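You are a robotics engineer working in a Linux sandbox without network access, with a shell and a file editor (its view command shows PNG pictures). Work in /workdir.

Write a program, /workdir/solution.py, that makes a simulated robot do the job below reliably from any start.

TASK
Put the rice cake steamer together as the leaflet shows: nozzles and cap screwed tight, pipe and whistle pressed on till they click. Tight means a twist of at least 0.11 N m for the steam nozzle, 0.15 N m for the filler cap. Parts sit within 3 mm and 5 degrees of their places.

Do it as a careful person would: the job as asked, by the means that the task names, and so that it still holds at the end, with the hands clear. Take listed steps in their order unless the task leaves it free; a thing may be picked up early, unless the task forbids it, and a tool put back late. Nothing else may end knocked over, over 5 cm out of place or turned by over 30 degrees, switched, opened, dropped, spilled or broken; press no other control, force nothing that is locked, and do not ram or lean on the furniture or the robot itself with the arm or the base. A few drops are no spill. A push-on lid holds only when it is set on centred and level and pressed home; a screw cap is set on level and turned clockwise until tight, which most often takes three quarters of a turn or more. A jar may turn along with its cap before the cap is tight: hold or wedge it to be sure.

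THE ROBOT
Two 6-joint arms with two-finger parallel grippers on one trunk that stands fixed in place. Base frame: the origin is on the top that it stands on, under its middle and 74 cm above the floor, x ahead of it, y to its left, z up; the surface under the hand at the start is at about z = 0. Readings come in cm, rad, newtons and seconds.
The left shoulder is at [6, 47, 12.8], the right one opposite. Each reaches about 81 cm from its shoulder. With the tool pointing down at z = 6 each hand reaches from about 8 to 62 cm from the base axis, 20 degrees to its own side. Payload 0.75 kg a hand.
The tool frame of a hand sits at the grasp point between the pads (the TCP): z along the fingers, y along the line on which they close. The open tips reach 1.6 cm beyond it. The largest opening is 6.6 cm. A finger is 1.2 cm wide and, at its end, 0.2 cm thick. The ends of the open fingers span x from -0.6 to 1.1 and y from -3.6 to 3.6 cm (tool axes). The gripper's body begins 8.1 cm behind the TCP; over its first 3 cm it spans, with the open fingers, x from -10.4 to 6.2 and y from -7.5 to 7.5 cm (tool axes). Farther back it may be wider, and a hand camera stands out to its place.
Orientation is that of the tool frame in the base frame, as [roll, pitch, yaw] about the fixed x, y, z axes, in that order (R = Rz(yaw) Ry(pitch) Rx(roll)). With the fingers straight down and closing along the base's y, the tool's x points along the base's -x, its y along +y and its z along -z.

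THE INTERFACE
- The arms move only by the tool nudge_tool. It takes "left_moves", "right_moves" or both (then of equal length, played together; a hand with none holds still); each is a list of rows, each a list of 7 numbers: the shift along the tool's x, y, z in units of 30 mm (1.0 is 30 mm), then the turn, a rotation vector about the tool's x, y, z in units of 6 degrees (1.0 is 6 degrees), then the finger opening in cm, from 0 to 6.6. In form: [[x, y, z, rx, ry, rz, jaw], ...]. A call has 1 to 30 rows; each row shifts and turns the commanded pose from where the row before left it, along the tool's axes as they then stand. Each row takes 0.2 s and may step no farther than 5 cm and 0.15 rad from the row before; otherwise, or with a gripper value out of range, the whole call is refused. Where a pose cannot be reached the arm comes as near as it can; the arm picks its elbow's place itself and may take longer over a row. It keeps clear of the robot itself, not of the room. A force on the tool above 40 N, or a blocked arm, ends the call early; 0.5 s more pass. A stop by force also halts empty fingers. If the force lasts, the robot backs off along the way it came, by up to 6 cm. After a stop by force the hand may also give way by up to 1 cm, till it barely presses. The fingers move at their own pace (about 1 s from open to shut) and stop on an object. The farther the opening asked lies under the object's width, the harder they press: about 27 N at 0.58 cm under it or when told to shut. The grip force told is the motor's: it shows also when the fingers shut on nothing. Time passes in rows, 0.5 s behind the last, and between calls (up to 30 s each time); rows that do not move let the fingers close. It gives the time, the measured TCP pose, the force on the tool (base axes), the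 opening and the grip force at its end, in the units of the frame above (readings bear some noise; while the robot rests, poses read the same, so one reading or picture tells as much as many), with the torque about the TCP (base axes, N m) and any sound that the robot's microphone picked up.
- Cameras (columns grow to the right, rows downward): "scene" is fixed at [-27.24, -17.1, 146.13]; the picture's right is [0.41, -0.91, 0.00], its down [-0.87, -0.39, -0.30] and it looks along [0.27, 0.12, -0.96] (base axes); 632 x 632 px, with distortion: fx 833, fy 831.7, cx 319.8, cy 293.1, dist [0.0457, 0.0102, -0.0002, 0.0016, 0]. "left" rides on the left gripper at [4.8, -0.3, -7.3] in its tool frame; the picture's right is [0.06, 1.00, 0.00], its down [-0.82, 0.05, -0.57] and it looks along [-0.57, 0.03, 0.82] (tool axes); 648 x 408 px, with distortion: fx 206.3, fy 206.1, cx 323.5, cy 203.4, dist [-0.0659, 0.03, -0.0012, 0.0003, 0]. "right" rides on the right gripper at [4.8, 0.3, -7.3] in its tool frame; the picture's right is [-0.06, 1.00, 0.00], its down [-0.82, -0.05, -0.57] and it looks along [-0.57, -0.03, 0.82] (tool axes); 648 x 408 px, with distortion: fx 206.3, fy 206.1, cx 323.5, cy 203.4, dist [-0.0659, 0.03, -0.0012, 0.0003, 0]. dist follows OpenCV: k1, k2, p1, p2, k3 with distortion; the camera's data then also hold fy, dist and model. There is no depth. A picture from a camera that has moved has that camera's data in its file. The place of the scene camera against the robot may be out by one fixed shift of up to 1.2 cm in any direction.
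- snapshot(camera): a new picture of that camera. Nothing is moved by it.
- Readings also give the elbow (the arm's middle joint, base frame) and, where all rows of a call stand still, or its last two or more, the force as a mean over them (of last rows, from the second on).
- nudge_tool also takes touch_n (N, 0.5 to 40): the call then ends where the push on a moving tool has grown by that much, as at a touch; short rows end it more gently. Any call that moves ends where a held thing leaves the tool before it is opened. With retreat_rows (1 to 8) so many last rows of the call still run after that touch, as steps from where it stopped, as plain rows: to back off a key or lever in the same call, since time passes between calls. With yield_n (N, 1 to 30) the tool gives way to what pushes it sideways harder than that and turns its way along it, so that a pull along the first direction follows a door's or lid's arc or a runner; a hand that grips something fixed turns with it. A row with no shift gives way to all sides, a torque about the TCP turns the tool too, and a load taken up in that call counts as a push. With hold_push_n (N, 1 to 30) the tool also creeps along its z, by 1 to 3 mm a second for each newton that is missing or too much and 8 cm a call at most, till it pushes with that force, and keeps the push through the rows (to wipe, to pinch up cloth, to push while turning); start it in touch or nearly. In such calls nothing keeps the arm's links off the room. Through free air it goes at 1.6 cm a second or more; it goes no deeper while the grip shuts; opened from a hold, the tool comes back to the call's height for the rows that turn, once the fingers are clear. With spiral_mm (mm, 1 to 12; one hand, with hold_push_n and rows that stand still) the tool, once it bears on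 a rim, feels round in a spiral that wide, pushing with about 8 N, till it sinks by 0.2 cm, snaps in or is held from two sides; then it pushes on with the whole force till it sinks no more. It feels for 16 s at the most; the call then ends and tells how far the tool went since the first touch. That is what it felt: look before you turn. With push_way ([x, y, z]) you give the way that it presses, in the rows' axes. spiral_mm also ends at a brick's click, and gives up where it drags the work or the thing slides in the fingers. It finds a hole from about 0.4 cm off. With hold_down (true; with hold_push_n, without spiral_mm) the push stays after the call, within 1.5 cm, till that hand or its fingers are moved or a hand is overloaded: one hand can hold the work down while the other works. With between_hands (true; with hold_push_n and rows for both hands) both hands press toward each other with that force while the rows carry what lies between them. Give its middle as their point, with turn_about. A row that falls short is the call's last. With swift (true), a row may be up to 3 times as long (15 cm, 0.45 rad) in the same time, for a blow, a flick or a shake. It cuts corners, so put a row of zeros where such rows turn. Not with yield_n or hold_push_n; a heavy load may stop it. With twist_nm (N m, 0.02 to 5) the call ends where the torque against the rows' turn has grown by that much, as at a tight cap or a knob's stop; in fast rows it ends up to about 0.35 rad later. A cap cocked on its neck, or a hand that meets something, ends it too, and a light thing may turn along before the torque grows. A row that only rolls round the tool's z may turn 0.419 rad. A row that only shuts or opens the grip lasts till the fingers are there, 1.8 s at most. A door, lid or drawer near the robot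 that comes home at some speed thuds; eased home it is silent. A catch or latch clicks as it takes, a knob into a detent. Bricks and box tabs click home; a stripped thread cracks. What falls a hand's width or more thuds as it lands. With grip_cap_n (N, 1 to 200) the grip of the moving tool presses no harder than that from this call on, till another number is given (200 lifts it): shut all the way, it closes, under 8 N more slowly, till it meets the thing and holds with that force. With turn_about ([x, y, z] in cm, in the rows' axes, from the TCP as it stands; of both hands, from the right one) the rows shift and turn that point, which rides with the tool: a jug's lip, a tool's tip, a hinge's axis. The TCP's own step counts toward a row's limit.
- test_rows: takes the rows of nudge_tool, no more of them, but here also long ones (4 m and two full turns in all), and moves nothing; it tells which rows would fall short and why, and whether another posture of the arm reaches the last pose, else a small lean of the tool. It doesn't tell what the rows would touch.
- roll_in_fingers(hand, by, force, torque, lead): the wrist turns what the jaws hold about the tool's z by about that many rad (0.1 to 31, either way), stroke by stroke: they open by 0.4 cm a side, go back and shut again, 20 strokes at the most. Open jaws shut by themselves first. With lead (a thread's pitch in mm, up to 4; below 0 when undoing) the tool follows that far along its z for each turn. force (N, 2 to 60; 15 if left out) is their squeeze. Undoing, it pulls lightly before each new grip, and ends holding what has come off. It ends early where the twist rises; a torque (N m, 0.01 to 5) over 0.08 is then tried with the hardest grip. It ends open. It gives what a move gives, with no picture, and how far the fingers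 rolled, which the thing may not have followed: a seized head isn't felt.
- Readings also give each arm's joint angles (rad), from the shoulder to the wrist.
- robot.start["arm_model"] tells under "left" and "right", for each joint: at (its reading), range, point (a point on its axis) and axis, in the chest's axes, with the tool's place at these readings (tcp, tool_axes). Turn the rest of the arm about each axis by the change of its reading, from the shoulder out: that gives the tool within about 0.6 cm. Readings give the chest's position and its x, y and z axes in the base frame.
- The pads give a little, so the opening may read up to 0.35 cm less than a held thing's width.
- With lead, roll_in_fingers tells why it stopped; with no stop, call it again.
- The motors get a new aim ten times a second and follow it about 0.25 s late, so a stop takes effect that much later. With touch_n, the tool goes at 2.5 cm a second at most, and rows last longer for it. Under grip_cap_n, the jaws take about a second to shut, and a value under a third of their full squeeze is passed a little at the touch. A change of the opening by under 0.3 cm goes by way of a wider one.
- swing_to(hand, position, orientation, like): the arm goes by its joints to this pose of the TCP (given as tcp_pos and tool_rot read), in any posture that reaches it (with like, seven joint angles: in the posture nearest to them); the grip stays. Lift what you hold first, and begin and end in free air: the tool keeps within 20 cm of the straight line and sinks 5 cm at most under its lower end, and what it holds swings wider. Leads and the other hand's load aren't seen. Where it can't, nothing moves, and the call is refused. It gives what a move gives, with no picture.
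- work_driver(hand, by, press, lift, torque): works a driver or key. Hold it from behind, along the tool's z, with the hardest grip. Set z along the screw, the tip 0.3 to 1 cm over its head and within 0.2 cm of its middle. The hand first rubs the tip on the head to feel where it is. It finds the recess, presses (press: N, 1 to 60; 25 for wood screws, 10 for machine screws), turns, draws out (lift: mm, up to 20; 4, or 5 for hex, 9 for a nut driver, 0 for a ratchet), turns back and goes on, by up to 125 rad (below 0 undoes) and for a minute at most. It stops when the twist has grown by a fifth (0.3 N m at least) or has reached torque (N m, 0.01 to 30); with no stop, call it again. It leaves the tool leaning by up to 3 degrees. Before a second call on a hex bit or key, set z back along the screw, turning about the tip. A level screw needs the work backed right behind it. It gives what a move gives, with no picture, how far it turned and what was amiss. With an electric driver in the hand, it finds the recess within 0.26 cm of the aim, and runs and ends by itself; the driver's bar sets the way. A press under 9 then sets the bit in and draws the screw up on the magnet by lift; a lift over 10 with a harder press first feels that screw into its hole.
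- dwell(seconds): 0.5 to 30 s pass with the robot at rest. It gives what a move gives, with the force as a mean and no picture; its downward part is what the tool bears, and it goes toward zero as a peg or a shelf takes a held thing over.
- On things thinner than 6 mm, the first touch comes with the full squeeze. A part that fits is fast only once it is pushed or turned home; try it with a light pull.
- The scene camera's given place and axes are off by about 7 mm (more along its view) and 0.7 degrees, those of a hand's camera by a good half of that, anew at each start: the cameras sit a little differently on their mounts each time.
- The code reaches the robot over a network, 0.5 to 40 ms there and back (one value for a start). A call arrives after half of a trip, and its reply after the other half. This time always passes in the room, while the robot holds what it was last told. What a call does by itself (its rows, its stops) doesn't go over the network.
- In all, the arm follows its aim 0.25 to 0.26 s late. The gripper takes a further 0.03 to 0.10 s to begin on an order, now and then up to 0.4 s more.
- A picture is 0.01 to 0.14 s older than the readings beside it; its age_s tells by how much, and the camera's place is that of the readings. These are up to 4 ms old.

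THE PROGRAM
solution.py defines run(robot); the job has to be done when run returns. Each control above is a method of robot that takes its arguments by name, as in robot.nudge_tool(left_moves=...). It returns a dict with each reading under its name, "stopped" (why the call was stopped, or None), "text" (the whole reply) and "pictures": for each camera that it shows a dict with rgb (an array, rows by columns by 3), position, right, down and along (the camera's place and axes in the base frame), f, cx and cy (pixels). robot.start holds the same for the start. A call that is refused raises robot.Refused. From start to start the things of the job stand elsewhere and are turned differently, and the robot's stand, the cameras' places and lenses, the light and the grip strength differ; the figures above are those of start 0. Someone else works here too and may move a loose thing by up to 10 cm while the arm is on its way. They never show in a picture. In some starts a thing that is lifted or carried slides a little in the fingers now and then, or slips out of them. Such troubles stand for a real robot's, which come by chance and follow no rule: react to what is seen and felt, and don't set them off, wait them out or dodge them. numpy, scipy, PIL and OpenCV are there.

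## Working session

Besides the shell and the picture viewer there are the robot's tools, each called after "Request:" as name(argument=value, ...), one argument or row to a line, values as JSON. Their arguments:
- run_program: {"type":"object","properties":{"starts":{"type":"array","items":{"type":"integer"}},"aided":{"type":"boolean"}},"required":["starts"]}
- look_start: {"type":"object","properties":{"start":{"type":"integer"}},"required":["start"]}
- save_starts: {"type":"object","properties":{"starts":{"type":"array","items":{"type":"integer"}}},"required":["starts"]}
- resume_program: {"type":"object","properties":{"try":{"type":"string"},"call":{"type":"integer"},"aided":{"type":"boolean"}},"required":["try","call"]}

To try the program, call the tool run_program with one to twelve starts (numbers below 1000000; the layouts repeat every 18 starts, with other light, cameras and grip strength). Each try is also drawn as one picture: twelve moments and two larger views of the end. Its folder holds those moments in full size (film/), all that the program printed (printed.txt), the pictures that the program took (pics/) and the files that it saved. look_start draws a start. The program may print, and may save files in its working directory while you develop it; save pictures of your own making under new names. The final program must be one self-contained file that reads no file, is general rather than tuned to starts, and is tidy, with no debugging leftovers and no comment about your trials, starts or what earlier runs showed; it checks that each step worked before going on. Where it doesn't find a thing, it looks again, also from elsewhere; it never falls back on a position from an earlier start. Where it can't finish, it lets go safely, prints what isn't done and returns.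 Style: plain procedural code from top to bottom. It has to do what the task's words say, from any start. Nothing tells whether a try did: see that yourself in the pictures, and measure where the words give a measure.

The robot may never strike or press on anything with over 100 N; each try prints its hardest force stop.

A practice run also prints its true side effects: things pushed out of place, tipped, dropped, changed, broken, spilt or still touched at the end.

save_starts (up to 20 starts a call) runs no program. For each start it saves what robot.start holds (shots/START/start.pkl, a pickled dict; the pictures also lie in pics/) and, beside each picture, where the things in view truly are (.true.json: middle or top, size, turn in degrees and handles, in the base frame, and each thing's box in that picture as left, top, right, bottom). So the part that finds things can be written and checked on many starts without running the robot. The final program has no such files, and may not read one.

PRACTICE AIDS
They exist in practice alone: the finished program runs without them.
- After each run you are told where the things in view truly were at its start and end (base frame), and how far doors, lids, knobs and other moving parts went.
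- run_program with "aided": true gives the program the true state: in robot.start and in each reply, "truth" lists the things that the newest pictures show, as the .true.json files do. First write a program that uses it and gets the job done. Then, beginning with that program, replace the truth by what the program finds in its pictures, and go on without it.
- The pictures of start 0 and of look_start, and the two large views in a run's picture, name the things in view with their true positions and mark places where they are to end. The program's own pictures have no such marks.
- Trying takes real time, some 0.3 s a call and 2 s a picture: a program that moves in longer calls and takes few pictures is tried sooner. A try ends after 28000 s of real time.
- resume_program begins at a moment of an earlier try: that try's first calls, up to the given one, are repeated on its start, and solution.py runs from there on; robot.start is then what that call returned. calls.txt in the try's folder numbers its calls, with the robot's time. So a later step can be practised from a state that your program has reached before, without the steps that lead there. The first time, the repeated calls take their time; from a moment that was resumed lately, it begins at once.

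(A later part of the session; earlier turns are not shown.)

```bash
cd /workdir && sed -n 1,330p src/e_steps.py
```

```text
# ---------------------------------------------------------------- looking round

# Poses of the left hand to look from (x, y, z, yaw, lean); the right hand's are their mirror image.
MAT_VIEWS = [(24, 29, 22, 0, 0), (20, 30, 17, -50, 20), (20, 24, 20, -90, -15), (10, 24, 19, -90, -15),
             (7, 27, 18, -140, 0)]
BOILER_VIEWS = [(17, 4, 22, -90, 0), (16, -2, 19, -80, 0), (19, 0, 19, -45, 0), (17, 5, 19, 0, 0),
                (18, 5, 19, -135, 10), (15, 0, 19, -90, 25)]
WIDER_VIEWS = [(30, 40, 20, 0, 0), (28, 32, 20, -90, -10), (22, 38, 22, 40, 0), (14, 30, 22, -90, -20),
               (12, 16, 22, -90, -20), (25, 16, 24, -70, -20), (26, 4, 26, -80, -10), (12, 6, 26, -90, -10)]


def station(arm, x, y, z, yaw, lean=0):
    return frame([x, y * arm["side"], z], pointing(yaw * arm["side"], lean))


def park(arm):
    pose = station(arm, 24, 36, 26, -30)
    if world["boiler"] is None:
        move(arm, pose)
    else:
        travel(arm, pose)


def take_over(arm):
    """Only one hand works at a time; the other waits out of the way."""
    if world["busy"] != arm["hand"]:
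        park(arms[world["busy"]])
    world["busy"] = arm["hand"]


def survey(arm):
    """Calibrates an arm, and finds the boiler and the parts on that arm's side."""
    known = world["boiler"]
    take_over(arm)
    for extra in (0, 2, 4):
        views = []
        for place in MAT_VIEWS + BOILER_VIEWS:
            move(arm, raised(station(arm, *place), extra))
            views.append(look(arm))
        parts = solve_survey(arm, views[:len(MAT_VIEWS)], views[len(MAT_VIEWS):], STOCK[arm["hand"]])
        if parts is not None:
            if known is not None and norm((known - world["boiler"])[:2, 3]) < 4:
                arm["base"], world["boiler"] = known @ inv(world["boiler"]), known
                for part in parts:
                    part["foot"] = apply(arm["base"], part["foot"])
            world["parts"] += parts
            trace("survey", [(p["kind"], p["foot"][:2].round(1).tolist()) for p in parts])
            return
    raise Trouble("the boiler was not found")


def tour(arm, places):
    """Pictures from those of the places that the hand can get to, lifted clear of all that stands about."""
    take_over(arm)
    for place in places:
        poses = (raised(station(arm, *place), up) for up in range(0, 13, 2))
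        pose = next((pose for pose in poses if gaps(arm, [pose, raised(pose, -2)], arm["width"]).min() > 2), None)
        if pose is not None and allowed(arm, [pose]):
            travel(arm, pose)
            yield look(arm)


def find_boiler(arm):
    for view in tour(arm, BOILER_VIEWS + WIDER_VIEWS):
        match = match_boiler(view, 0.03)
        if match:
            trace("boiler found again", (match[0] - world["boiler"])[:2, 3])
            world["boiler"] = match[0]
            return
    raise Trouble("the boiler was not found")


def track_boiler(view, seat):
    """Corrects the boiler's pose from what shows on it about where it was, mainly from the thing at the seat.
    Returns how many things were seen, whether that one was, and how far the seat has shifted."""
    model, seen, weights = [], [], []
    for fitting in in_sight():
        hit = norm(foot_of(fitting) - view["eye"][:3, 3]) < 28 and locate(view, fitting["kind"], foot_of(fitting), 1)
        if hit and hit[1] > 0.42:
            model.append(complex(*foot_of(fitting)[:2]))
            seen.append(complex(*hit[0][:2]))
            weights.append(10 if norm(fitting["at"][:2] - seat[:2]) < 1 else 1)
    trace("  boiler", ["%s%.2f%+.2fj" % ("*" * (w > 1), (b - a).real, (b - a).imag) for a, b, w in zip(model, seen, weights)])
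    if not model:
        return 0, False, np.inf
    model, seen, weights = np.array(model), np.array(seen), np.array(weights)
    a, b = np.average(model, weights=weights), np.average(seen, weights=weights)
    angle = np.angle(np.vdot(model - a, weights * (seen - b)) + 10)
    origin = b - np.exp(1j * angle) * a
    world["boiler"] = planar(origin.real, origin.imag, angle) @ world["boiler"]
    return len(model), weights.max() > 1, abs(b - a)


def missing(hand):
    """How many parts of each kind from that hand's side are neither on the boiler nor at a known place."""
    known = [thing.get("part", thing["kind"]) for thing in world["parts"] + world["fittings"]]
    return {kind: count - known.count(kind) for kind, count in STOCK[hand].items() if count > known.count(kind)}


def take_stock(hand):
    """Checks the places of the loose parts on one side, and searches ever more widely for those that are gone."""
    views = list(tour(arms[hand], MAT_VIEWS))
    for part in [part for part in world["parts"] if part["kind"] in STOCK[hand]]:
        hits = [hit for hit in (locate(view, part["kind"], part["foot"], 0.6) for view in views) if hit]
        if sum(hit[1] ** 3 for hit in hits) > 0.2:
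            part["foot"] = max(hits, key=lambda hit: hit[1])[0]
        else:
            forget(part)
    other = "left" if hand == "right" else "right"
    for arm, places in ((arms[hand], []), (arms[hand], WIDER_VIEWS), (arms[other], WIDER_VIEWS[4:] + MAT_VIEWS)):
        if missing(hand):
            views += tour(arm, places)
            found = gather(views, missing(hand), lambda kind: [MAT, 0, DECK] + [MAT + 0.8] * (kind == "ring"), 0.5,
                           world["parts"] + world["fittings"])
            trace("stock: missing", missing(hand), "found", [(p["kind"], p["foot"].round(1), round(p["merit"], 2)) for p in found])
            world["parts"] += found


def forget(part):
    world["parts"] = [other for other in world["parts"] if other is not part]


# ---------------------------------------------------------------- picking up

def on_rib(part):
    return part["kind"] == "ring" and MAT + 0.4 < part["foot"][2] < DECK - 1


def grasp_pose(kind, foot, yaw, lean=0, along=0.35):
    """along: where the part's axis crosses the ends of the pads, on the tool's x."""
    tip = GRIPS[kind][1] + 0.5 * np.sin(np.radians(abs(lean)))
    if on_rib(dict(kind=kind, foot=foot)):
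        tip = -0.1
    return frame(foot + [0, 0, tip], pointing(yaw, lean)) @ frame([-along, 0, -1.55])


def opening_for(kind):
    return 2 * GRIPS[kind][0] + 1.2


def clearance(kind):
    """How far the fingers must rise from their grip to be clear of the part."""
    return height(kind) - GRIPS[kind][1] + 1.5


def reaches(arm, kind, foot, lean):
    """Whether the hand gets a part to a place at that lean without stretching."""
    way = foot - arm["points"][1]
    pose = grasp_pose(kind, foot + [0, 0, 4], np.degrees(np.arctan2(way[1], way[0])), abs(lean))
    return norm(reach_of(arm, pose)) < 57


def grasp_yaw(arm, part, lean, margin):
    kind, yaws = part["kind"], YAWS
    if on_rib(part):
        places = np.array([p["foot"][:2] for p in world["parts"] if p["kind"] in STOCK["right"]])
        row = np.linalg.eigh(np.cov(places.T))[1][:, 1]
        yaws = yaws[abs(np.cos(np.radians(yaws)) * row[0] + np.sin(np.radians(yaws)) * row[1]) < 0.72]
    elif kind == "ring" and lean:
        return None
    return best_yaw(arm, lambda yaw: [raised(grasp_pose(kind, part["foot"], yaw, lean), up)
                                      for up in (clearance(kind) + 1.5, 0)], opening_for(kind), [part], yaws, margin)


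def spare_spots(kind):
    """Free spots on the boiler to set a part down on, those that lie best for both hands first."""
    spots = [np.array([x, y, DECK]) for x in (3.5, 0.5) for y in np.arange(-10.5, 11, 1.5)]
    spots = [spot for spot in spots
             if all(norm((apply(world["boiler"], spot) - foot_of(thing))[:2]) > radius(kind) + radius(thing["kind"]) + 1.5
                    for thing in world["fittings"] + world["parts"])]
    return sorted(spots, key=lambda spot: abs(apply(world["boiler"], spot)[1]))


def fetch(kind, seat):
    """Picks up a part of a kind so that the hand can take it to its seat, by way of a spare spot if need be."""
    parts = sorted((part for part in world["parts"] if part["kind"] == kind), key=lambda part: -part["foot"][0])
    for margin, goal in product((0.8, 0.2), [seat] + spare_spots(kind)[:1]):
        for part, lean, arm in product(parts, (0, 15, 25, -15, 35, -25), arms.values()):
            if reaches(arm, kind, part["foot"], lean) and reaches(arm, kind, apply(world["boiler"], goal), lean):
                yaw = grasp_yaw(arm, part, lean, margin)
                if yaw is not None:
                    return pick(arm, part, yaw, lean)
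    raise Trouble("no %s was found within reach" % kind)


def pick(arm, part, yaw, lean):
    kind = part["kind"]
    trace("pick", kind, part["foot"].round(1), arm["hand"], "yaw", yaw, "lean", lean)
    take_over(arm)
    arm["jaw"] = opening_for(kind)
    travel(arm, raised(grasp_pose(kind, part["foot"], yaw, lean), clearance(kind) + 3.5))
    for lift, leeway, precision in ((clearance(kind), 0.7, (0.15, 0.3)), (0, 0.3, (0.08, 0.12))):
        hit = locate(look(arm), kind, part["foot"])
        trace("  seen", hit and ((hit[0] - part["foot"])[:2], np.round(hit[1:], 2)))
        if hit is None or norm(hit[0] - part["foot"]) > leeway:
            raise Trouble("the %s is not where it was" % kind)
        part["foot"] = hit[0]
        settle(arm, raised(grasp_pose(kind, part["foot"], yaw, lean), lift), *precision)
    set_jaw(arm, 0, GRIPS[kind][2])
    if not grips(arm, kind):
        raise Trouble("the fingers did not close on the %s" % kind)
    part.update(grip=inv(tool_now(arm)) @ frame(part["foot"]), quality=0)
    arm["held"] = part
    go(arm, raised(tool_now(arm), 3), pace=1)
    measure_grip(arm, look(arm))


def grips(arm, kind):
    return abs(arm["width"] + 0.1 - 2 * GRIPS[kind][0]) < 0.3


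def measure_grip(arm, view, pushed=False):
    """Measures how the held part sits in the fingers. It may have slid down, or been pushed up and swung."""
    part = arm["held"]
    kind, slack = part["kind"], np.array([0.1, 0.1, 0.1, 0.025, 0.02, 0])
    known, pads = view["tool"] @ part["grip"], view["tool"] @ frame([0.35, 0, 1])
    pose, quality, _ = fit(view, kind, known, slack, WIDE)
    if quality < max(0.42, 0.88 * part["quality"]):
        changes = product((-0.4, 0, 0.4, 0.8), (-0.2, -0.1, 0, 0.1, 0.2)) if pushed else product((-0.4, -0.8, -1.2), [0])
        for rise, swing in changes:
            guess = raised(pads @ frame([0, 0, 0], turn([0, swing, 0])) @ inv(pads) @ known, rise)
            other, merit, _ = fit(view, kind, guess, slack, WIDE)
            merit -= 0.03 + 0.05 * abs(rise) + 0.3 * abs(swing)
            if merit > quality:
                pose, quality = other, merit
    grip = inv(view["tool"]) @ pose
    trace("  grip", grip[:3, 3] - part["grip"][:3, 3], np.degrees(grip[:2, 2] - part["grip"][:2, 2]).round(1), "q %.2f w %.2f" % (quality, arm["width"]))
    if quality < 0.3 or not grips(arm, kind):
        raise Trouble("the %s does not sit in the fingers" % kind)
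    part.update(grip=grip, quality=quality)


# ---------------------------------------------------------------- putting on

def holding_pose(part, seat, yaw, up=0):
    """The tool pose that has the held part upright, so far above a place on the boiler."""
    axis = pointing(yaw) @ part["grip"][:3, 2]
    about = np.cross(axis, [0, 0, 1])
    R = turn(about / (norm(about) + 1e-9) * np.arctan2(norm(about), axis[2])) @ pointing(yaw)
    return frame(apply(world["boiler"], seat) + [0, 0, up] - R @ part["grip"][:3, 3], R)


def held_foot(arm):
    return apply(inv(world["boiler"]) @ tool_now(arm), arm["held"]["grip"][:3, 3])


def entry_height(seat):
    """How far above its seat a part meets the end of what it goes onto."""
    return max([seat[2]] + [thing["at"][2] + height(thing["kind"]) for thing in stack(seat)]) - seat[2]


def carry(arm, seat):
    """Brings the held part to above a place on the boiler. Returns the hand's yaw, or None if it has no room there."""
    part, below, entry = arm["held"], stack(seat), entry_height(seat)

    def viewing(yaw):
        aside = max(0, 2.5 + 6 * part["grip"][0, 2])
        return holding_pose(part, seat, yaw, entry + 3) @ frame([-aside, 0, 0])

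    yaws = YAWS
    for _ in range(5):
        yaw = best_yaw(arm, lambda yaw: [holding_pose(part, seat, yaw, entry + 2), viewing(yaw),
                                         holding_pose(part, seat, yaw)], arm["width"] + 1, below, yaws)
        if yaw is None:
            return None
        travel(arm, viewing(yaw))
        view = look(arm)
        measure_grip(arm, view)
        blot(view, apply(view["tool"], hand_points(arm, 0)[-16:]), view["free"])
        count, seen, shift = track_boiler(view, seat)
        if count == 0:
            find_boiler(arm)
        elif shift < 0.5 and (seen or count > 2 or not below):
            go(arm, holding_pose(part, seat, yaw, entry + 2), pace=1.5)
            return yaw
        elif shift < 0.5:
            yaws = yaws[abs(yaws - yaw) > 20]
    raise Trouble("the place of the %s is not in sight" % part["kind"])


def hover(arm, seat, yaw, pushed=False):
    """Centres the held part just above what it is to go onto."""
    for _ in range(3):
        pose = holding_pose(arm["held"], seat, yaw, entry_height(seat) + 0.5)
        settle(arm, pose, 0.06, 0.15)
        measure_grip(arm, look(arm), pushed)
        if norm((holding_pose(arm["held"], seat, yaw, entry_height(seat) + 0.5) - pose)[:3, 3]) < 0.07:
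            return


def engage(arm, seat, yaw):
    """Gets a snug part over the end of what it goes onto; where it bears on a rim, it feels round for the way."""
    part, entry = arm["held"], entry_height(seat)

    def entered():
        return held_foot(arm)[2] < seat[2] + max(entry - 0.36, 0.25)

    for _ in range(3):
        before = held_foot(arm) - seat
        dip(arm, held_foot(arm)[2] - seat[2] - max(entry - 0.75, -0.2))
        trace("  dip", before, held_foot(arm) - seat, "entry %.2f" % entry, world["heard"])
        if not entered():
            down = (-tool_now(arm)[2, :3]).tolist()
            note(call("nudge_tool", **{arm["hand"] + "_moves": [[0] * 7] * 3}, hold_push_n=3, spiral_mm=3, push_way=down))
            aim_afresh(arm)
            if not clicked():
                measure_grip(arm, look(arm), pushed=True)
            trace("  spiral", held_foot(arm) - seat, world["heard"])
        if entered() or clicked():
            return
        go(arm, holding_pose(part, seat, yaw, entry + 1), pace=0.6)
        hover(arm, seat, yaw, pushed=True)
    raise Trouble("the %s does not go on" % part["kind"])


def lower(arm, seat, yaw):
    """Lowers the held part onto a seat; one that clicks is pressed as hard as the grip allows."""
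    part = arm["held"]
    kind = part["kind"]
    clicks = kind in CLICKING and bool(stack(seat))
    hover(arm, seat, yaw)
    world["heard"] = ""
    if kind in SNUG and stack(seat):
        engage(arm, seat, yaw)
    tips = apply(holding_pose(part, seat, yaw), hand_points(arm, arm["width"])[:24])[:, 2].min()
    up = max(-0.15, DECK + 0.15 - tips)
    for push in (1, 4, 8) if clicks else (1,):
        if not clicked():
```

```bash
cd /workdir && sed -n 330,600p src/e_steps.py; cat dev/wrap.py; cat build.py
```

```text
        if not clicked():
            go(arm, holding_pose(part, seat, yaw, up), pace=0.3, push=push)
            trace("  push", push, held_foot(arm) - seat, world["heard"])
    if clicks and clicked():
        return
    measure_grip(arm, look(arm), pushed=True)
    tilt = norm((tool_now(arm) @ part["grip"])[:2, 2])
    trace("  lowered", held_foot(arm) - seat, "to %.2f tilt %.2f" % (up, tilt), world["heard"])
    if held_foot(arm)[2] > seat[2] + max(up, 0) + (0.7 if clicks else 0.35) or tilt > 0.12:
        raise Trouble("the %s did not go home" % kind)


def clicked():
    return "snap" in world["heard"] or "click" in world["heard"]


def nearest_arm(fitting):
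    """The arm that gets straight down onto a fitting best; the one at work keeps it if there is little in it."""
    return min(arms.values(), key=lambda arm: (not reaches(arm, fitting["kind"], foot_of(fitting), 0),
               norm(foot_of(fitting) - arm["points"][1]) - 8 * (arm["hand"] == world["busy"])))


def press(fitting, seat):
    """Presses on the top of a part with the fingertips, ever harder until it clicks."""
    kind = fitting["kind"]
    arm = nearest_arm(fitting)

    def pose_at(yaw, up):
        return frame(foot_of(fitting) + [0, 0, height(kind) + up], pointing(yaw)) @ frame([-0.35, 0, -1.55])

    take_over(arm)
    yaw = best_yaw(arm, lambda yaw: [pose_at(yaw, 3), pose_at(yaw, 0)], 1, stack(seat), YAWS)
    if yaw is None:
        raise Trouble("the hand has no room to press the %s" % kind)
    arm["jaw"] = 3
    travel(arm, pose_at(yaw, 3))
    track_boiler(look(arm), seat)
    set_jaw(arm, 2 * SHAPES[kind]["bore"])
    settle(arm, pose_at(yaw, 1.1), 0.05, 0.15)
    world["heard"] = ""
    for depth in (1.5, 0.5, 0.5, 0.4, 0.4):
        reply = dip(arm, depth)
        trace("  press", (tool_now(arm) - pose_at(yaw, 0))[:3, 3], reply[arm["hand"] + "_contact_force"], world["heard"])
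        if clicked():
            break
    go(arm, pose_at(yaw, 3), pace=0.8)
    if not clicked():
        raise Trouble("the %s did not click" % kind)


def let_go(arm):
    part = arm["held"]
    part["foot"] = apply(tool_now(arm), part["grip"][:3, 3])
    set_jaw(arm, opening_for(part["kind"]))
    arm["held"] = None
    go(arm, raised(tool_now(arm), clearance(part["kind"]) + 1), pace=1.2)


def sits(arm, fitting):
    """Whether a picture shows the fitting at its place: from where the hand is, else from elsewhere."""
    def shows(view):
        hit = locate(view, fitting["kind"], foot_of(fitting), 1)
        trace("  sits", hit and ((hit[0] - foot_of(fitting))[:2], np.round(hit[1:], 2)))
        return hit and hit[1] > 0.42 and hit[3] > 0.4

    x, y, z = foot_of(fitting) * [1, arm["side"], 1]
    places = [(x, y + 2, z + height(fitting["kind"]) + 6, yaw, lean) for yaw, lean in ((-90, 20), (-50, 20), (-120, 10))]
    return shows(look(arm)) or any(shows(view) for view in tour(arm, places))


def put_on(fitting):
    """Gets a part onto its seat, setting it down for the other hand first if this one cannot get there."""
    kind, seat = fitting["part"], fitting["at"]
    for _ in range(2):
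        if not arms[world["busy"]]["held"]:
            fetch(kind, seat)
        arm = arms[world["busy"]]
        part = arm["held"]
        for goal in [seat] + spare_spots(kind)[:4]:
            yaw = carry(arm, goal)
            if yaw is not None:
                break
        else:
            raise Trouble("the hand has no room at the place of the %s" % kind)
        lower(arm, goal, yaw)
        let_go(arm)
        if goal is seat:
            fitting.update(turned=0, fast=kind in CLICKING and clicked())
            shows = fitting["fast"] or sits(arm, fitting)
            forget(part)
            if shows:
                return world["fittings"].append(fitting)
            break
        part["foot"][2] = DECK
    raise Trouble("the %s does not show at its place" % kind)


def draw_back(kind):
    """After a trouble: draws back, with the part only if the fingers really have it."""
    arm = arms[world["busy"]]
    if arm["held"]:
        set_jaw(arm, 0, GRIPS[kind][2])
        if not grips(arm, kind):
            forget(arm["held"])
            arm["held"] = None
    if not arm["held"]:
        set_jaw(arm, min(6.6, max(arm["width"] + 0.6, opening_for(kind))))
    up = next((up for up in (5, 3, 1) if norm(reach_of(arm, raised(tool_now(arm), up))) < 59.5), 0)
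    move(arm, raised(tool_now(arm), up), pace=1)


# ---------------------------------------------------------------- screwing

STROKE = 180


def stroke(arm, pose, fitting, seat):
    """Turns a gripped part clockwise by up to a stroke. Returns whether it has come down onto its seat."""
    kind, start, q = fitting["kind"], arm["q"][5], posture(arm, pose)
    first = fitting["turned"] == 0
    way = np.sign(posture(arm, raised(pose, -0.5)) - q) * [0, 1, 0, 0, 0, 0] * first
    rolls = start + arm["clockwise"] * np.radians(np.r_[np.arange(9, STROKE, 9), STROKE, STROKE])
    reply = send(arm, [np.r_[(q + lead(arm, q, way, 2 * first))[:5], roll] for roll in rolls], twist_nm=0.1)
    fitting["turned"] += np.degrees(arm["q"][5] - start) * arm["clockwise"]
    fitting["at"] = seat + [0, 0, THREADS[kind][0] * max(0, 1 - fitting["turned"] / 1080)]
    seen, quality, _ = fit(look(arm), kind, frame(foot_of(fitting)), np.array([0.2, 0.2, 0.3, 0.02, 0.02, 0]), WIDE)
    trace("  stroke %.0f" % fitting["turned"], apply(inv(world["boiler"]), seen[:3, 3]) - seat, "q %.2f" % quality, reply[arm["hand"] + "_ft_torque"][2], world["heard"])
    if quality > 0.45:
        world["boiler"] = frame((seen[:3, 3] - foot_of(fitting)) * [0.7, 0.7, 0]) @ world["boiler"]
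    return bool(reply["stopped"] and seen[2, 3] < seat[2] + 0.2) or fitting["turned"] > 1150


def nip(arm, torque):
    """Turns a gripped part on by small steps. Returns whether its twist has risen well over the given one."""
    command, start = inverse(arm, arm["aim"], arm["q"]), tool_now(arm)
    for _ in range(25):
        command[5] += arm["clockwise"] * np.radians(2)
        twist = send(arm, [command] * 2)[arm["hand"] + "_ft_torque"][2]
        if norm((tool_now(arm) - start)[:3, 3]) > 0.3:
            break
        if twist > torque + 0.17:  # the wrist's own friction shows in the reading
            trace("  nip", _, twist, world["heard"])
            return True
    trace("  nip FAILED", _, twist, (tool_now(arm) - start)[:3, 3])
    return False


def screw(fitting, seat):
    """Turns a part that rests on its thread until it is down on its seat and resists."""
    kind = fitting["kind"]
    arm = nearest_arm(fitting)

    def pose_at(yaw):
        return grasp_pose(kind, foot_of(fitting), yaw, along=0)

    take_over(arm)
    yaw = best_yaw(arm, lambda yaw: [raised(pose_at(yaw), 4)] + [pose_at(yaw - d) for d in range(0, STROKE + 1, 30)],
                   opening_for(kind), stack(seat), YAWS)
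    if yaw is None:
        raise Trouble("the hand has no room to turn the %s" % kind)
    arm["jaw"] = opening_for(kind)
    travel(arm, raised(pose_at(yaw), clearance(kind) + 1))
    if track_boiler(look(arm), seat)[0] == 0:
        raise Trouble("the %s is not in sight" % kind)
    seated = False
    for _ in range(16):
        settle(arm, pose_at(yaw), 0.08, 0.15)
        set_jaw(arm, 0, 25 if seated else 18)
        if not grips(arm, kind):
            raise Trouble("the fingers did not close on the %s" % kind)
        tight = seated and nip(arm, THREADS[kind][1])
        seated = not seated and stroke(arm, pose_at(yaw), fitting, seat)
        set_jaw(arm, opening_for(kind))
        if tight:
            fitting["at"] = seat
            go(arm, raised(tool_now(arm), clearance(kind) + 1), pace=1.2)
            return
    raise Trouble("the %s does not get tight" % kind)


# ---------------------------------------------------------------- the job

def recover(fitting):
    """After a trouble: finds out anew where the boiler is, and whether the part is in the hand, in place or loose."""
    kind = fitting["part"]
    hand, arm = "left" if kind in STOCK["left"] else "right", arms[world["busy"]]
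    draw_back(kind)
    if not arm["held"]:
        find_boiler(arm)
        shows = (fitted(fitting) or kind in missing(hand)) and sits(arm, fitting)
        world["fittings"] = [other for other in world["fittings"] if other is not fitting] + [fitting] * bool(shows)
        if not shows:
            take_stock(hand)


def fitted(fitting):
    return any(other is fitting for other in world["fittings"])


def do_step(kind, seat):
    fitting = dict(kind="ringed neck" if kind == "ring" else kind, part=kind, turned=0, fast=False,
                   at=seat + [0, 0, THREADS[kind][0] if kind in THREADS else 0])
    for attempt in range(8):
        try:
            if attempt:
                recover(fitting)
            if not fitted(fitting):
                put_on(fitting)
            if kind in THREADS:
                screw(fitting, seat)
            elif kind in CLICKING and not fitting["fast"]:
                press(fitting, seat)
            return
        except Trouble as trouble:
            print("Trouble:", trouble)
            trace("TROUBLE", trouble)
    raise Trouble("the %s could not be put on" % kind)


def withdraw(kind):
    """Sets down what the hand still holds, and takes the hand away."""
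    arm = arms[world["busy"]]
    try:
        draw_back(kind)
        if arm["held"]:
            spot = spare_spots(kind)[0]
            lower(arm, spot, carry(arm, spot))
            let_go(arm)
        park(arm)
    except Trouble as trouble:
        print("The hand could not be withdrawn:", trouble)


def run(robot):
    set_up(robot)
    todo = list(JOB)
    try:
        for arm in arms.values():
            aim_afresh(arm)
            park(arm)
        for hand in ("left", "right"):
            survey(arms[hand])
        for hand in ("right", "left"):
            if missing(hand):
                take_stock(hand)
        while todo:
            kind, place, level = todo[0]
            mark("s%d" % (len(JOB) - len(todo)))
            do_step(kind, np.r_[place, DECK + level])
            todo.pop(0)
        park(arms[world["busy"]])
    except Trouble as trouble:
        print("Stopped: %s. Not done: %s." % (trouble, ", ".join(kind for kind, _, _ in todo) or "nothing"))
        trace("GAVE UP", trouble)
        withdraw((todo or JOB)[0][0])


# ---- development wrapper ----
import pickle as _pk, time as _tm, base64 as _b64
np.set_printoptions(precision=2, suppress=True, linewidth=200)
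_out = open('trace.txt', 'w')
def trace(*a):
    print('%4d' % _W.count, *a, file=_out, flush=True)
def mark(name):
    _pk.dump((_W.count, arms, {k: v for k, v in world.items() if k != 'robot'}), open('state_%s.pkl' % name, 'wb'))
    trace('== mark', name)
class _Log:
    def __init__(s, robot):
        s._r = robot; s.start = robot.start; s.Refused = robot.Refused; s.log = []; s.count = 0
        s._add('start', {}, robot.start)
    def _add(s, name, kw, r):
        d = {k: v for k, v in r.items() if k != 'pictures'}
        d['pictures'] = {c: {k: v for k, v in p.items() if k != 'rgb'} for c, p in (r.get('pictures') or {}).items()}
        st = _pk.dumps((arms, {k: v for k, v in world.items() if k != 'robot'})) if name == 'snapshot' else None
        s.log.append(dict(call=name, kw=kw, r=d, note={}, n=s.count, state=st, aim={h: (a['aim'].copy()) for h, a in arms.items() if 'aim' in a}))
    def __getattr__(s, name):
        def f(**kw):
            s.count += 1
            r = getattr(s._r, name)(**kw)
            s._add(name, kw, r)
            return r
        return f
_run = globals().get('experiment') or run
def run(robot):
    global _W
    _W = _Log(robot)
    if _STATE:
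        _W.count, a, w = _pk.loads(_b64.b64decode(_STATE)); arms.update(a); world.update(w, robot=_W)
    t0 = _tm.time()
    try:
        _run(_W)
        trace('END real %.0f cpu %.0f' % (_tm.time() - t0, _tm.process_time()))
    except Exception:
        import traceback
        trace('CRASH', traceback.format_exc()[-700:]); print('CRASH')
    finally:
        _pk.dump(_W.log, open('log.pkl', 'wb'))
# usage: build.py [experiment.py|-] [run_dir state]
import sys,glob,base64,pickle
a=sys.argv[1:]
s=''.join(open(f).read() for f in sorted(glob.glob('/workdir/src/*.py')))
if a and a[0]!='-': s+='\n\n'+open(a[0]).read()
st=None
if len(a)>2:
    b=open(f'/workdir/runs/{a[1]}/state_{a[2]}.pkl','rb').read();st=base64.b64encode(b).decode();print('resume at call',pickle.loads(b)[0])
s+='\n_STATE = %r\n'%st+open('/workdir/dev/wrap.py').read()
compile(s,'s','exec');open('/workdir/solution.py','w').write(s)
```

```bash
cd /workdir && grep -n -A28 "mark s8" runs/033_start24/trace.txt | cut -c1-220 | head -50; echo ------; grep -n -A40 "mark s8" runs/033_start30/trace.txt | cut -c1-220 | head -60
```

```text
166: 670 == mark s8
167- 671 pick mould [27.8 30.3  0.8] left yaw -30 lean 25
168- 674   seen (array([-0.03,  0.01]), array([0.76, 1.  , 0.93]))
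169- 676   seen (array([-0.02,  0.04]), array([0.7 , 1.  , 0.92]))
170- 683   grip [-0.09 -0.05  0.05] [0.  0.1] q 0.75 w 3.98
171- 685   STOPPED stopped in row 8 (left hand): the held thing left the tool; the commanded pose is now the 
172- 686 TROUBLE the left hand was stopped on its way
173- 692 boiler found again [-0.01 -0.02]
174- 693   sits None
175- 708 stock: missing {'mould': 1} found []
176- 729 stock: missing {'mould': 1} found []
177- 754 stock: missing {'mould': 1} found []
178- 755 pick mould [20.5 31.4  0.8] left yaw -108 lean 25
179- 758   seen (array([ 0.  , -0.01]), array([0.79, 1.  , 0.79]))
180- 761   seen (array([0.  , 0.03]), array([0.76, 1.  , 0.86]))
181- 766   grip [-0.12  0.12  0.07] [0.2 0.1] q 0.81 w 3.96
182- 769   grip [ 0.02 -0.   -0.  ] [-0.   0.1] q 0.77 w 3.96
183- 769   boiler ['*0.05+0.00j', '0.08-0.01j']
184- 774   grip [ 0.   -0.   -0.01] [0. 0.] q 0.76 w 3.96
185- 775   push 1 [ 0.02 -0.08 -0.  ] 
186- 776   grip [ 0.02  0.   -0.01] [-0.2 -0.1] q 0.74 w 3.90
187- 776   lowered [ 0.02 -0.05 -0.  ] to -0.15 tilt 0.00 
188- 779   sits (array([-0.05,  0.04]), array([0.76, 1.  , 0.86]))
189- 779 == mark s9
190- 780 pick mould [13.2 32.5  0.8] left yaw -168 lean 15
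191- 782   seen (array([-0.02,  0.  ]), array([0.79, 1.  , 0.75]))
192- 784   seen (array([0.  , 0.01]), array([0.77, 1.  , 0.81]))
193- 788   grip [-0.08  0.04 -0.  ] [0.3 0.1] q 0.82 w 3.97
194- 791   grip [ 0.02  0.01 -0.01] [ 0. -0.] q 0.76 w 3.97
------
157: 662 == mark s8
158- 663 pick mould [24.8 31.7  0.8] left yaw -84 lean 35
159- 666   seen (array([ 0.01, -0.02]), array([0.81, 0.87, 0.88]))
160- 668   seen (array([0.02, 0.01]), array([0.76, 1.  , 0.9 ]))
161- 672   grip [-0.    0.05  0.02] [0.2 0.2] q 0.82 w 3.98
162- 675   grip [ 0.02 -0.   -0.01] [-0.  0.] q 0.82 w 3.98
163- 675   boiler ['0.10-0.01j']
164- 678   grip [ 0.01  0.   -0.  ] [-0.  0.] q 0.79 w 3.98
165- 678   boiler ['0.01+0.03j']
166- 681   grip [0.01 0.   0.  ] [-0. -0.] q 0.86 w 3.98
167- 681   boiler []
168- 684 boiler found again [-0.1  -0.01]
169- 687   grip [ 0.   -0.   -0.01] [0. 0.] q 0.86 w 3.98
170- 687   boiler []
171- 690 boiler found again [-0.    0.01]
172- 693   grip [ 0.   -0.   -0.01] [-0. -0.] q 0.86 w 3.98
173- 693   boiler []
174- 696 boiler found again [ 0.01 -0.02]
175- 696 TROUBLE the place of the mould is not in sight
176- 701   grip [ 0.  0. -0.] [-0. -0.] q 0.82 w 3.98
177- 701   boiler ['0.07-0.00j']
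178- 704   grip [ 0.01  0.   -0.  ] [-0.  0.] q 0.79 w 3.98
179- 704   boiler ['0.06-0.01j']
180- 707   grip [ 0.01  0.   -0.  ] [-0. -0.] q 0.86 w 3.98
181- 707   boiler []
182- 710 boiler found again [-0.14 -0.  ]
183- 713   grip [ 0.    0.   -0.01] [-0.  0.] q 0.85 w 3.98
184- 713   boiler []
185- 716 boiler found again [-0.01  0.02]
186- 719   grip [ 0.   -0.   -0.01] [ 0. -0.] q 0.85 w 3.98
187- 719   boiler []
188- 722 boiler found again [ 0.04 -0.03]
189- 722 TROUBLE the place of the mould is not in sight
190- 727   grip [ 0. -0. -0.] [-0. -0.] q 0.82 w 3.98
191- 727   boiler ['0.04+0.01j']
192- 730   grip [ 0.01  0.   -0.  ] [-0.  0.] q 0.79 w 3.98
193- 730   boiler ['0.03+0.01j']
194- 733   grip [0.01 0.   0.  ] [-0. -0.] q 0.85 w 3.98
195- 733   boiler []
196- 736 boiler found again [-0.12  0.02]
197- 739   grip [ 0.01 -0.   -0.01] [-0. -0.] q 0.87 w 3.98
```

```bash
cd /workdir && sed -n '/mark s0/,/mark s2/p' runs/033_start37/trace.txt | cut -c1-200 | head -130
```

```text
  50 == mark s0
  51 pick ring [  5.  -29.9   1.6] right yaw -42 lean 15
  53   seen (array([ 0.06, -0.07]), array([0.75, 1.  , 0.91]))
  55   seen (array([0.03, 0.01]), array([0.73, 1.  , 0.71]))
  59   grip [ 0.03 -0.05 -0.07] [0.4 0.2] q 0.69 w 3.63
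  62   grip [ 0.03  0.   -0.02] [ 0.2 -0.1] q 0.69 w 3.63
  62   boiler ['-0.03+0.01j', '*-0.03-0.02j']
  65   grip [ 0.01 -0.01 -0.02] [-0.2 -0. ] q 0.73 w 3.63
  66   dip [0.02 0.   2.19] [ 0.   -0.04  1.59] entry 1.74 
  69   grip [ 0.    0.   -0.01] [0.4 0. ] q 0.56 w 3.63
  69   spiral [ 0.32 -0.55  0.45] 
  70   push 1 [ 0.32 -0.43  0.45] 
  71   grip [-0.01 -0.    0.02] [0.5 0.1] q 0.57 w 3.63
  71   lowered [ 0.32 -0.41  0.43] to 0.52 tilt 0.01 
  74   sits (array([ 0.2 , -0.62]), array([0.63, 1.  , 0.62]))
  74 == mark s1
  77 pick cap [ 12.4 -29.4   0.8] right yaw -18 lean 25
  79   seen None
  79 TROUBLE the cap is not where it was
  84 boiler found again [ 0.12 -0.49]
  99 stock: missing {'cap': 1} found [('cap', array([ 15.1, -28.8,   0.8]), np.float64(0.97))]
 100 pick cap [ 15.1 -28.8   0.8] right yaw 48 lean 15
 102   seen (array([-0.  , -0.02]), array([0.61, 1.  , 1.  ]))
 104   seen (array([ 0.06, -0.01]), array([0.57, 1.  , 1.  ]))
 108   grip [-0.01  0.03 -0.06] [ 0.  -0.1] q 0.59 w 3.64
 111   grip [ 0.   -0.01  0.  ] [-0.2  0. ] q 0.60 w 3.64
 111   boiler ['-0.01+0.02j', '*-0.01+0.00j']
 115   grip [ 0.02 -0.01 -0.02] [-0.2  0.2] q 0.58 w 3.64
 116   dip [-0.05 -0.04  0.99] [ 0.03 -0.04 -0.05] entry 0.64 
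 117   push 1 [ 0.05 -0.   -0.05] 
 118   grip [ 0.    0.   -0.01] [-0.2  0.1] q 0.63 w 3.64
 118   lowered [ 0.04 -0.01 -0.05] to -0.15 tilt 0.01 
 121   sits (array([ 0.02, -0.07]), array([0.58, 1.  , 1.  ]))
 127   boiler ['0.02-0.05j', '0.02-0.08j', '*0.02-0.04j']
 132   stroke 180 [-0.01 -0.03  0.51] q 0.62 0.05 
 139   stroke 359 [-0.01 -0.01  0.43] q 0.63 0.08 
 145   stroke 539 [ 0.03 -0.03  0.31] q 0.64 0.1 
 152   stroke 719 [-0.01  0.02  0.19] q 0.63 0.08 
 161   stroke 899 [-0.07  0.03  0.12] q 0.59 0.01 
 169   stroke 1078 [-0.03  0.02  0.01] q 0.61 0.1 
 173   STOPPED stopped in row 3 (left hand): the torque grew by the amount asked; the commanded pose is n
 175   stroke 1081 [-0.08  0.24  0.21] q 0.54 -0.15 
 181   STOPPED stopped in row 3 (left hand): the torque grew by the amount asked; the commanded pose is n
 183   stroke 1083 [-0.07  0.12  0.25] q 0.54 -0.21 
 189   STOPPED stopped in row 3 (left hand): the torque grew by the amount asked; the commanded pose is n
 191   stroke 1085 [-0.    0.03  0.25] q 0.56 -0.24 
 195   STOPPED stopped in row 2 (left hand): the torque grew by the amount asked; the commanded pose is n
 197   stroke 1086 [-0.03  0.02  0.26] q 0.53 -0.41 
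 201   STOPPED stopped in row 2 (left hand): the torque grew by the amount asked; the commanded pose is n
 203   stroke 1087 [-0.04  0.02  0.24] q 0.54 -0.28 
 207   STOPPED stopped in row 2 (left hand): the torque grew by the amount asked; the commanded pose is n
 209   stroke 1089 [0.04 0.08 0.27] q 0.54 -0.26 
 213   STOPPED stopped in row 2 (left hand): the torque grew by the amount asked; the commanded pose is n
 215   stroke 1090 [0.09 0.08 0.24] q 0.55 -0.31 
 220   STOPPED stopped in row 2 (left hand): the torque grew by the amount asked; the commanded pose is n
 222   stroke 1091 [0.02 0.03 0.23] q 0.56 -0.34 
 226   STOPPED stopped in row 2 (left hand): the torque grew by the amount asked; the commanded pose is n
 228   stroke 1092 [-0.01  0.04  0.26] q 0.55 -0.28 
 232   STOPPED stopped in row 2 (left hand): the torque grew by the amount asked; the commanded pose is n
 234   stroke 1094 [-0.01  0.04  0.26] q 0.57 -0.32 
 235 TROUBLE the cap does not get tight
 240 boiler found again [ 0.15 -0.28]
 241   sits (array([-0.05,  0.04]), array([0.54, 1.  , 1.  ]))
 246   boiler ['-0.00-0.01j', '*-0.03+0.06j']
 251   STOPPED stopped in row 2 (left hand): the torque grew by the amount asked; the commanded pose is n
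 253   stroke 1095 [-0.09  0.18  0.22] q 0.53 -0.15 
 258   STOPPED stopped in row 2 (left hand): the torque grew by the amount asked; the commanded pose is n
 260   stroke 1096 [-0.04  0.08  0.25] q 0.57 -0.3 
 264   STOPPED stopped in row 2 (left hand): the torque grew by the amount asked; the commanded pose is n
 266   stroke 1097 [-0.02  0.    0.25] q 0.56 -0.3 
 270   STOPPED stopped in row 2 (left hand): the torque grew by the amount asked; the commanded pose is n
 272   stroke 1098 [-0.01  0.    0.27] q 0.55 -0.31 
 276   STOPPED stopped in row 2 (left hand): the torque grew by the amount asked; the commanded pose is n
 278   stroke 1100 [0.02 0.02 0.27] q 0.57 -0.3 
 282   STOPPED stopped in row 2 (left hand): the torque grew by the amount asked; the commanded pose is n
 284   stroke 1101 [0.01 0.03 0.29] q 0.54 -0.27 
 289   STOPPED stopped in row 2 (left hand): the torque grew by the amount asked; the commanded pose is n
 291   stroke 1102 [-0.01 -0.02  0.26] q 0.57 -0.33 
 295   STOPPED stopped in row 2 (left hand): the torque grew by the amount asked; the commanded pose is n
 297   stroke 1103 [-0.   -0.01  0.26] q 0.53 -0.3 
 301   STOPPED stopped in row 2 (left hand): the torque grew by the amount asked; the commanded pose is n
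 303   stroke 1105 [-0.01  0.02  0.27] q 0.56 -0.32 
 307   STOPPED stopped in row 2 (left hand): the torque grew by the amount asked; the commanded pose is n
 309   stroke 1106 [0.02 0.02 0.26] q 0.55 -0.29 
 313   STOPPED stopped in row 2 (left hand): the torque grew by the amount asked; the commanded pose is n
 315   stroke 1107 [0.01 0.01 0.27] q 0.56 -0.32 
 321   STOPPED stopped in row 2 (left hand): the torque grew by the amount asked; the commanded pose is n
 323   stroke 1109 [ 0.   -0.01  0.27] q 0.56 -0.36 
 327   STOPPED stopped in row 2 (left hand): the torque grew by the amount asked; the commanded pose is n
 329   stroke 1110 [-0.01 -0.02  0.28] q 0.56 -0.34 
 333   STOPPED stopped in row 2 (left hand): the torque grew by the amount asked; the commanded pose is n
 335   stroke 1112 [-0.01  0.01  0.26] q 0.56 -0.32 
 339   STOPPED stopped in row 2 (left hand): the torque grew by the amount asked; the commanded pose is n
 341   stroke 1113 [-0.03 -0.01  0.26] q 0.55 -0.35 
 345   STOPPED stopped in row 2 (left hand): the torque grew by the amount asked; the commanded pose is n
 347   stroke 1114 [-0.01  0.04  0.25] q 0.56 -0.32 
 348 TROUBLE the cap does not get tight
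 353 boiler found again [ 0.07 -0.17]
 354   sits (array([-0.04,  0.01]), array([0.57, 1.  , 1.  ]))
 359   boiler ['0.03-0.08j', '*0.01-0.02j']
 362   STOPPED stopped in row 2 (left hand): the torque grew by the amount asked; the commanded pose is n
 364   stroke 1116 [-0.12  0.17  0.23] q 0.54 -0.33 
 368   STOPPED stopped in row 2 (left hand): the torque grew by the amount asked; the commanded pose is n
 370   stroke 1117 [-0.03  0.09  0.25] q 0.54 -0.35 
 375   STOPPED stopped in row 2 (left hand): the torque grew by the amount asked; the commanded pose is n
 377   stroke 1118 [-0.02  0.04  0.27] q 0.55 -0.34 
 382   STOPPED stopped in row 2 (left hand): the torque grew by the amount asked; the commanded pose is n
 384   stroke 1119 [-0.01 -0.01  0.27] q 0.56 -0.35 
 388   STOPPED stopped in row 2 (left hand): the torque grew by the amount asked; the commanded pose is n
 390   stroke 1121 [-0.01  0.04  0.26] q 0.57 -0.37 
 395   STOPPED stopped in row 2 (left hand): the torque grew by the amount asked; the commanded pose is n
 397   stroke 1122 [0.   0.02 0.27] q 0.55 -0.3 
 401   STOPPED stopped in row 2 (left hand): the torque grew by the amount asked; the commanded pose is n
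 403   stroke 1123 [0.05 0.01 0.29] q 0.56 -0.31 
 407   STOPPED stopped in row 2 (left hand): the torque grew by the amount asked; the commanded pose is n
 409   stroke 1125 [ 0.03 -0.01  0.27] q 0.56 -0.36 
 413   STOPPED stopped in row 2 (left hand): the torque grew by the amount asked; the commanded pose is n
 415   stroke 1126 [0.03 0.03 0.27] q 0.55 -0.4 
 419   STOPPED stopped in row 2 (left hand): the torque grew by the amount asked; the commanded pose is n
 421   stroke 1127 [-0.    0.01  0.27] q 0.56 -0.33 
 426   STOPPED stopped in row 2 (left hand): the torque grew by the amount asked; the commanded pose is n
 428   stroke 1129 [0.03 0.03 0.26] q 0.57 -0.32 
 433   STOPPED stopped in row 2 (left hand): the torque grew by the amount asked; the commanded pose is n
 435   stroke 1130 [-0.01  0.02  0.27] q 0.56 -0.38 
 439   STOPPED stopped in row 2 (left hand): the torque grew by the amount asked; the commanded pose is n
 441   stroke 1132 [0.01 0.03 0.25] q 0.55 -0.34 
 445   STOPPED stopped in row 2 (left hand): the torque grew by the amount asked; the commanded pose is n
 447   stroke 1133 [ 0.   -0.    0.25] q 0.55 -0.31 
 451   STOPPED stopped in row 2 (left hand): the torque grew by the amount asked; the commanded pose is n
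 453   stroke 1134 [0.01 0.   0.25] q 0.56 -0.3 
```

```bash
cd /workdir && cat dev/off.py | head -70; cat t47.py; cat t50.py; cat calls.py; grep -h "stroke 1[01][0-9][0-9]" runs/03[23]_*/trace.txt | grep -v start37 | awk '{print}' | cut -c1-80 | tail -40
```

```text
from dev.lib import *
import glob as _g
def program():
    G={}
    exec(compile(''.join(open(f).read() for f in sorted(_g.glob('/workdir/src/*.py'))),'prog','exec'),G)
    return G
def views_of(G,d):
    log,sh=load(d)
    class R: start=log[0]['r']
    G['arms'].clear();G['set_up'](R);V={'left':[],'right':[]}
    for s in sh[3:]:
        if s['cam']=='scene': continue
        a=G['arms'][s['cam']];G['note'](s['r']);v=dict(s['pic'])
        v.update(q=G['inverse'](a,G['camera_pose'](v)@np.linalg.inv(a['mount']),a['q']),width=a['width'],note=s['note'],i=s['i'],truth=s['truth']);V[s['cam']].append(v)
    return log,V
def draw(G,v,items,im=None,k=2):
    if im is None: im=cv2.resize(v['rgb'][:,:,::-1],None,fx=k,fy=k,interpolation=cv2.INTER_CUBIC)
    for kind,T,col in items:
        if np.ndim(T)==1: T=G['frame'](T)
        for p in G['contour'](v,kind,T)[1]: cv2.circle(im,tuple(np.clip((p+.5)*k,-999,9999).astype(int).tolist()),1 if k>3 else 0,col,-1)
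    return im
def shots(G,d):
    "yields (n, arm, view) with the program's state restored as it was at each snapshot"
    import pickle
    log,sh=load(d)
    for s in sh:
        e=log[s['i']]
        if e['call']!='snapshot' or s['cam']=='scene': continue
        a,w=pickle.loads(e['state']);G['arms'].clear();G['arms'].update(a);G['world'].clear();G['world'].update(w)
        arm=a[s['cam']];v=dict(s['pic'])
        v.update(q=G['inverse'](arm,G['camera_pose'](v)@np.linalg.inv(arm['mount']),arm['q']),width=arm['width'],truth=s['truth'],file=s.get('file'))
        yield e['n'],arm,G['develop'](arm,v)
def shot(G,d,n):
    for k,arm,v in shots(G,d):
        if k==n: return arm,v
def tile(G,v,kind,pose,size=380,label=''):
    if np.ndim(pose)==1: pose=G['frame'](pose)
    uv=G['contour'](v,kind,pose)[1];c=(uv.min(0)+uv.max(0))/2;h=max(np.ptp(uv,axis=0).max()*.62,10);k=size/(2*h)
    M=np.array([[-k,0,size/2+k*c[0]],[0,-k,size/2+k*c[1]]])
    im=cv2.warpAffine(np.ascontiguousarray(v['rgb'][:,:,::-1]),M,(size,size),flags=cv2.INTER_CUBIC)
    im=(255*(im/255)**.75).astype(np.uint8)
    for p in uv@M[:,:2].T+M[:,2]: cv2.circle(im,(int(p[0]),int(p[1])),1,(0,255,0),-1)
    cv2.putText(im,label,(3,14),0,.5,(255,0,255),1);return im
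def sheet(tiles,cols,f='v/a.png'):
    tiles=tiles+[0*tiles[0]]*(-len(tiles)%cols)
    cv2.imwrite(f,np.vstack([np.hstack(tiles[i:i+cols]) for i in range(0,len(tiles),cols)]))
from dev.off import *
G=program();tiles=[]
for spec in sys.argv[2:]:
  d,ns=spec.split(':');ns=list(map(int,ns.split(',')))
  for n,arm,v in shots(G,d):
    if n in ns:
        k=sys.argv[1];t=min((p for p in G['world']['parts']+G['world']['fittings'] if p['kind']==k),key=lambda p:np.linalg.norm(G['foot_of'](p)-v['tool'][:3,3]));f=G['foot_of'](t)
        T,q,fr=G['fit'](v,k,G['frame'](f),np.array([1,1,0,0,0,0]))
        body=G['circle'](.6*G['radius'](k),G['height'](k)*.9,8)+f
        print(d,n,T[:3,3]-f,'q %.2f free %.2f'%(q,fr),G['tinted'](v,k,T,np.zeros((1,3))),np.median(G['sample'](v['tint'],G['pixels'](v,body)),0),G['locate'](v,k,f,1))
        tiles.append(tile(G,v,k,f,300,d[4:]+' %d'%n))
sheet(tiles,4)
from dev.lib import *
d=sys.argv[1];n0,n1=map(int,sys.argv[2:4]);name=sys.argv[4]
log,_=load(d,False)
for e in log:
    if n0<=e['n']<=n1 and e['call']=='snapshot':
        print(e['n'],[{k:v for k,v in t.items() if k not in('box','size','name')} for t in things(e['r'].get('truth',[])) if name in t['name']][:int(sys.argv[5]) if len(sys.argv)>5 else 9])
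# usage: calls.py run n0 n1 : tool pose relative to the boiler for each call
from dev.off import *
import pickle
G=program();d=sys.argv[1];n0,n1=map(int,sys.argv[2:4]);name=sys.argv[4] if len(sys.argv)>4 else None
log,_=load(d,False);st=None
for e in log:
    if e.get('state'): st=e['state']
    if n0<=e['n']<=n1 and e['call'] not in('test_rows',):
        a,w=pickle.loads(st);G['arms'].clear();G['arms'].update(a);G['world'].clear();G['world'].update(w)
        if e['call']=='snapshot':
            print(e['n'],'snapshot',[(t['name'],t['centre'],t['tilt']) for t in things(e['r'].get('truth',[])) if name and name in t['name']]);continue
        r=e['r'];G['world']['heard']='';G['note'](r);h=w['busy'];arm=G['arms'][h];T=np.linalg.inv(w['boiler'])@G['tool_now'](arm)
        rows=e['kw'].get(h+'_moves',[])
        print(e['n'],e['call'],len(rows),'t %.1f'%r['clock'],'tcp',T[:3,3],'foot',arm['held'] and G['held_foot'](arm),'F',r[h+'_contact_force'],'w',r[h+'_grip_width'],r[h+'_grip_force'],'tz',r[h+'_ft_torque'][2],r.get('heard') or '',(r['stopped'] or '')[:70])
 329   stroke 1110 [-0.01 -0.02  0.28] q 0.56 -0.34 
 335   stroke 1112 [-0.01  0.01  0.26] q 0.56 -0.32 
 341   stroke 1113 [-0.03 -0.01  0.26] q 0.55 -0.35 
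 347   stroke 1114 [-0.01  0.04  0.25] q 0.56 -0.32 
 364   stroke 1116 [-0.12  0.17  0.23] q 0.54 -0.33 
 370   stroke 1117 [-0.03  0.09  0.25] q 0.54 -0.35 
 377   stroke 1118 [-0.02  0.04  0.27] q 0.55 -0.34 
 384   stroke 1119 [-0.01 -0.01  0.27] q 0.56 -0.35 
 390   stroke 1121 [-0.01  0.04  0.26] q 0.57 -0.37 
 397   stroke 1122 [0.   0.02 0.27] q 0.55 -0.3 
 403   stroke 1123 [0.05 0.01 0.29] q 0.56 -0.31 
 409   stroke 1125 [ 0.03 -0.01  0.27] q 0.56 -0.36 
 415   stroke 1126 [0.03 0.03 0.27] q 0.55 -0.4 
 421   stroke 1127 [-0.    0.01  0.27] q 0.56 -0.33 
 428   stroke 1129 [0.03 0.03 0.26] q 0.57 -0.32 
 435   stroke 1130 [-0.01  0.02  0.27] q 0.56 -0.38 
 441   stroke 1132 [0.01 0.03 0.25] q 0.55 -0.34 
 447   stroke 1133 [ 0.   -0.    0.25] q 0.55 -0.31 
 453   stroke 1134 [0.01 0.   0.25] q 0.56 -0.3 
 459   stroke 1135 [-0.02  0.    0.27] q 0.56 -0.3 
 476   stroke 1137 [-0.09  0.11  0.23] q 0.56 -0.3 
 482   stroke 1138 [-0.02  0.04  0.25] q 0.56 -0.33 
 488   stroke 1139 [-0.02  0.01  0.25] q 0.55 -0.33 
 494   stroke 1141 [-0.    0.    0.28] q 0.56 -0.33 
 500   stroke 1142 [0.02 0.01 0.27] q 0.55 -0.36 
 507   stroke 1143 [-0.01  0.01  0.27] q 0.57 -0.33 
 513   stroke 1144 [-0.   -0.    0.26] q 0.55 -0.33 
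 519   stroke 1146 [0.01 0.   0.25] q 0.56 -0.34 
 525   stroke 1147 [0.01 0.06 0.27] q 0.56 -0.39 
 531   stroke 1148 [-0.    0.03  0.27] q 0.56 -0.3 
 538   stroke 1150 [-0.02  0.01  0.27] q 0.55 -0.27 
 544   stroke 1151 [0.02 0.01 0.27] q 0.57 -0.34 
 621   stroke 1076 [ 0.01 -0.01  0.02] q 0.62 0.17 
 628   stroke 1086 [0.05 0.04 0.02] q 0.67 -0.23 
 715   stroke 1076 [ 0.01 -0.02  0.02] q 0.63 0.17 
 722   stroke 1083 [ 0.04  0.04 -0.  ] q 0.66 -0.17 
 806   stroke 1076 [-0.03 -0.02  0.02] q 0.65 0.15 
 813   stroke 1085 [-0.03 -0.07  0.  ] q 0.66 -0.24 
 899   stroke 1077 [ 0.04 -0.01  0.01] q 0.68 0.19 
 907   stroke 1081 [-0.05 -0.04  0.03] q 0.67 -0.19 
```

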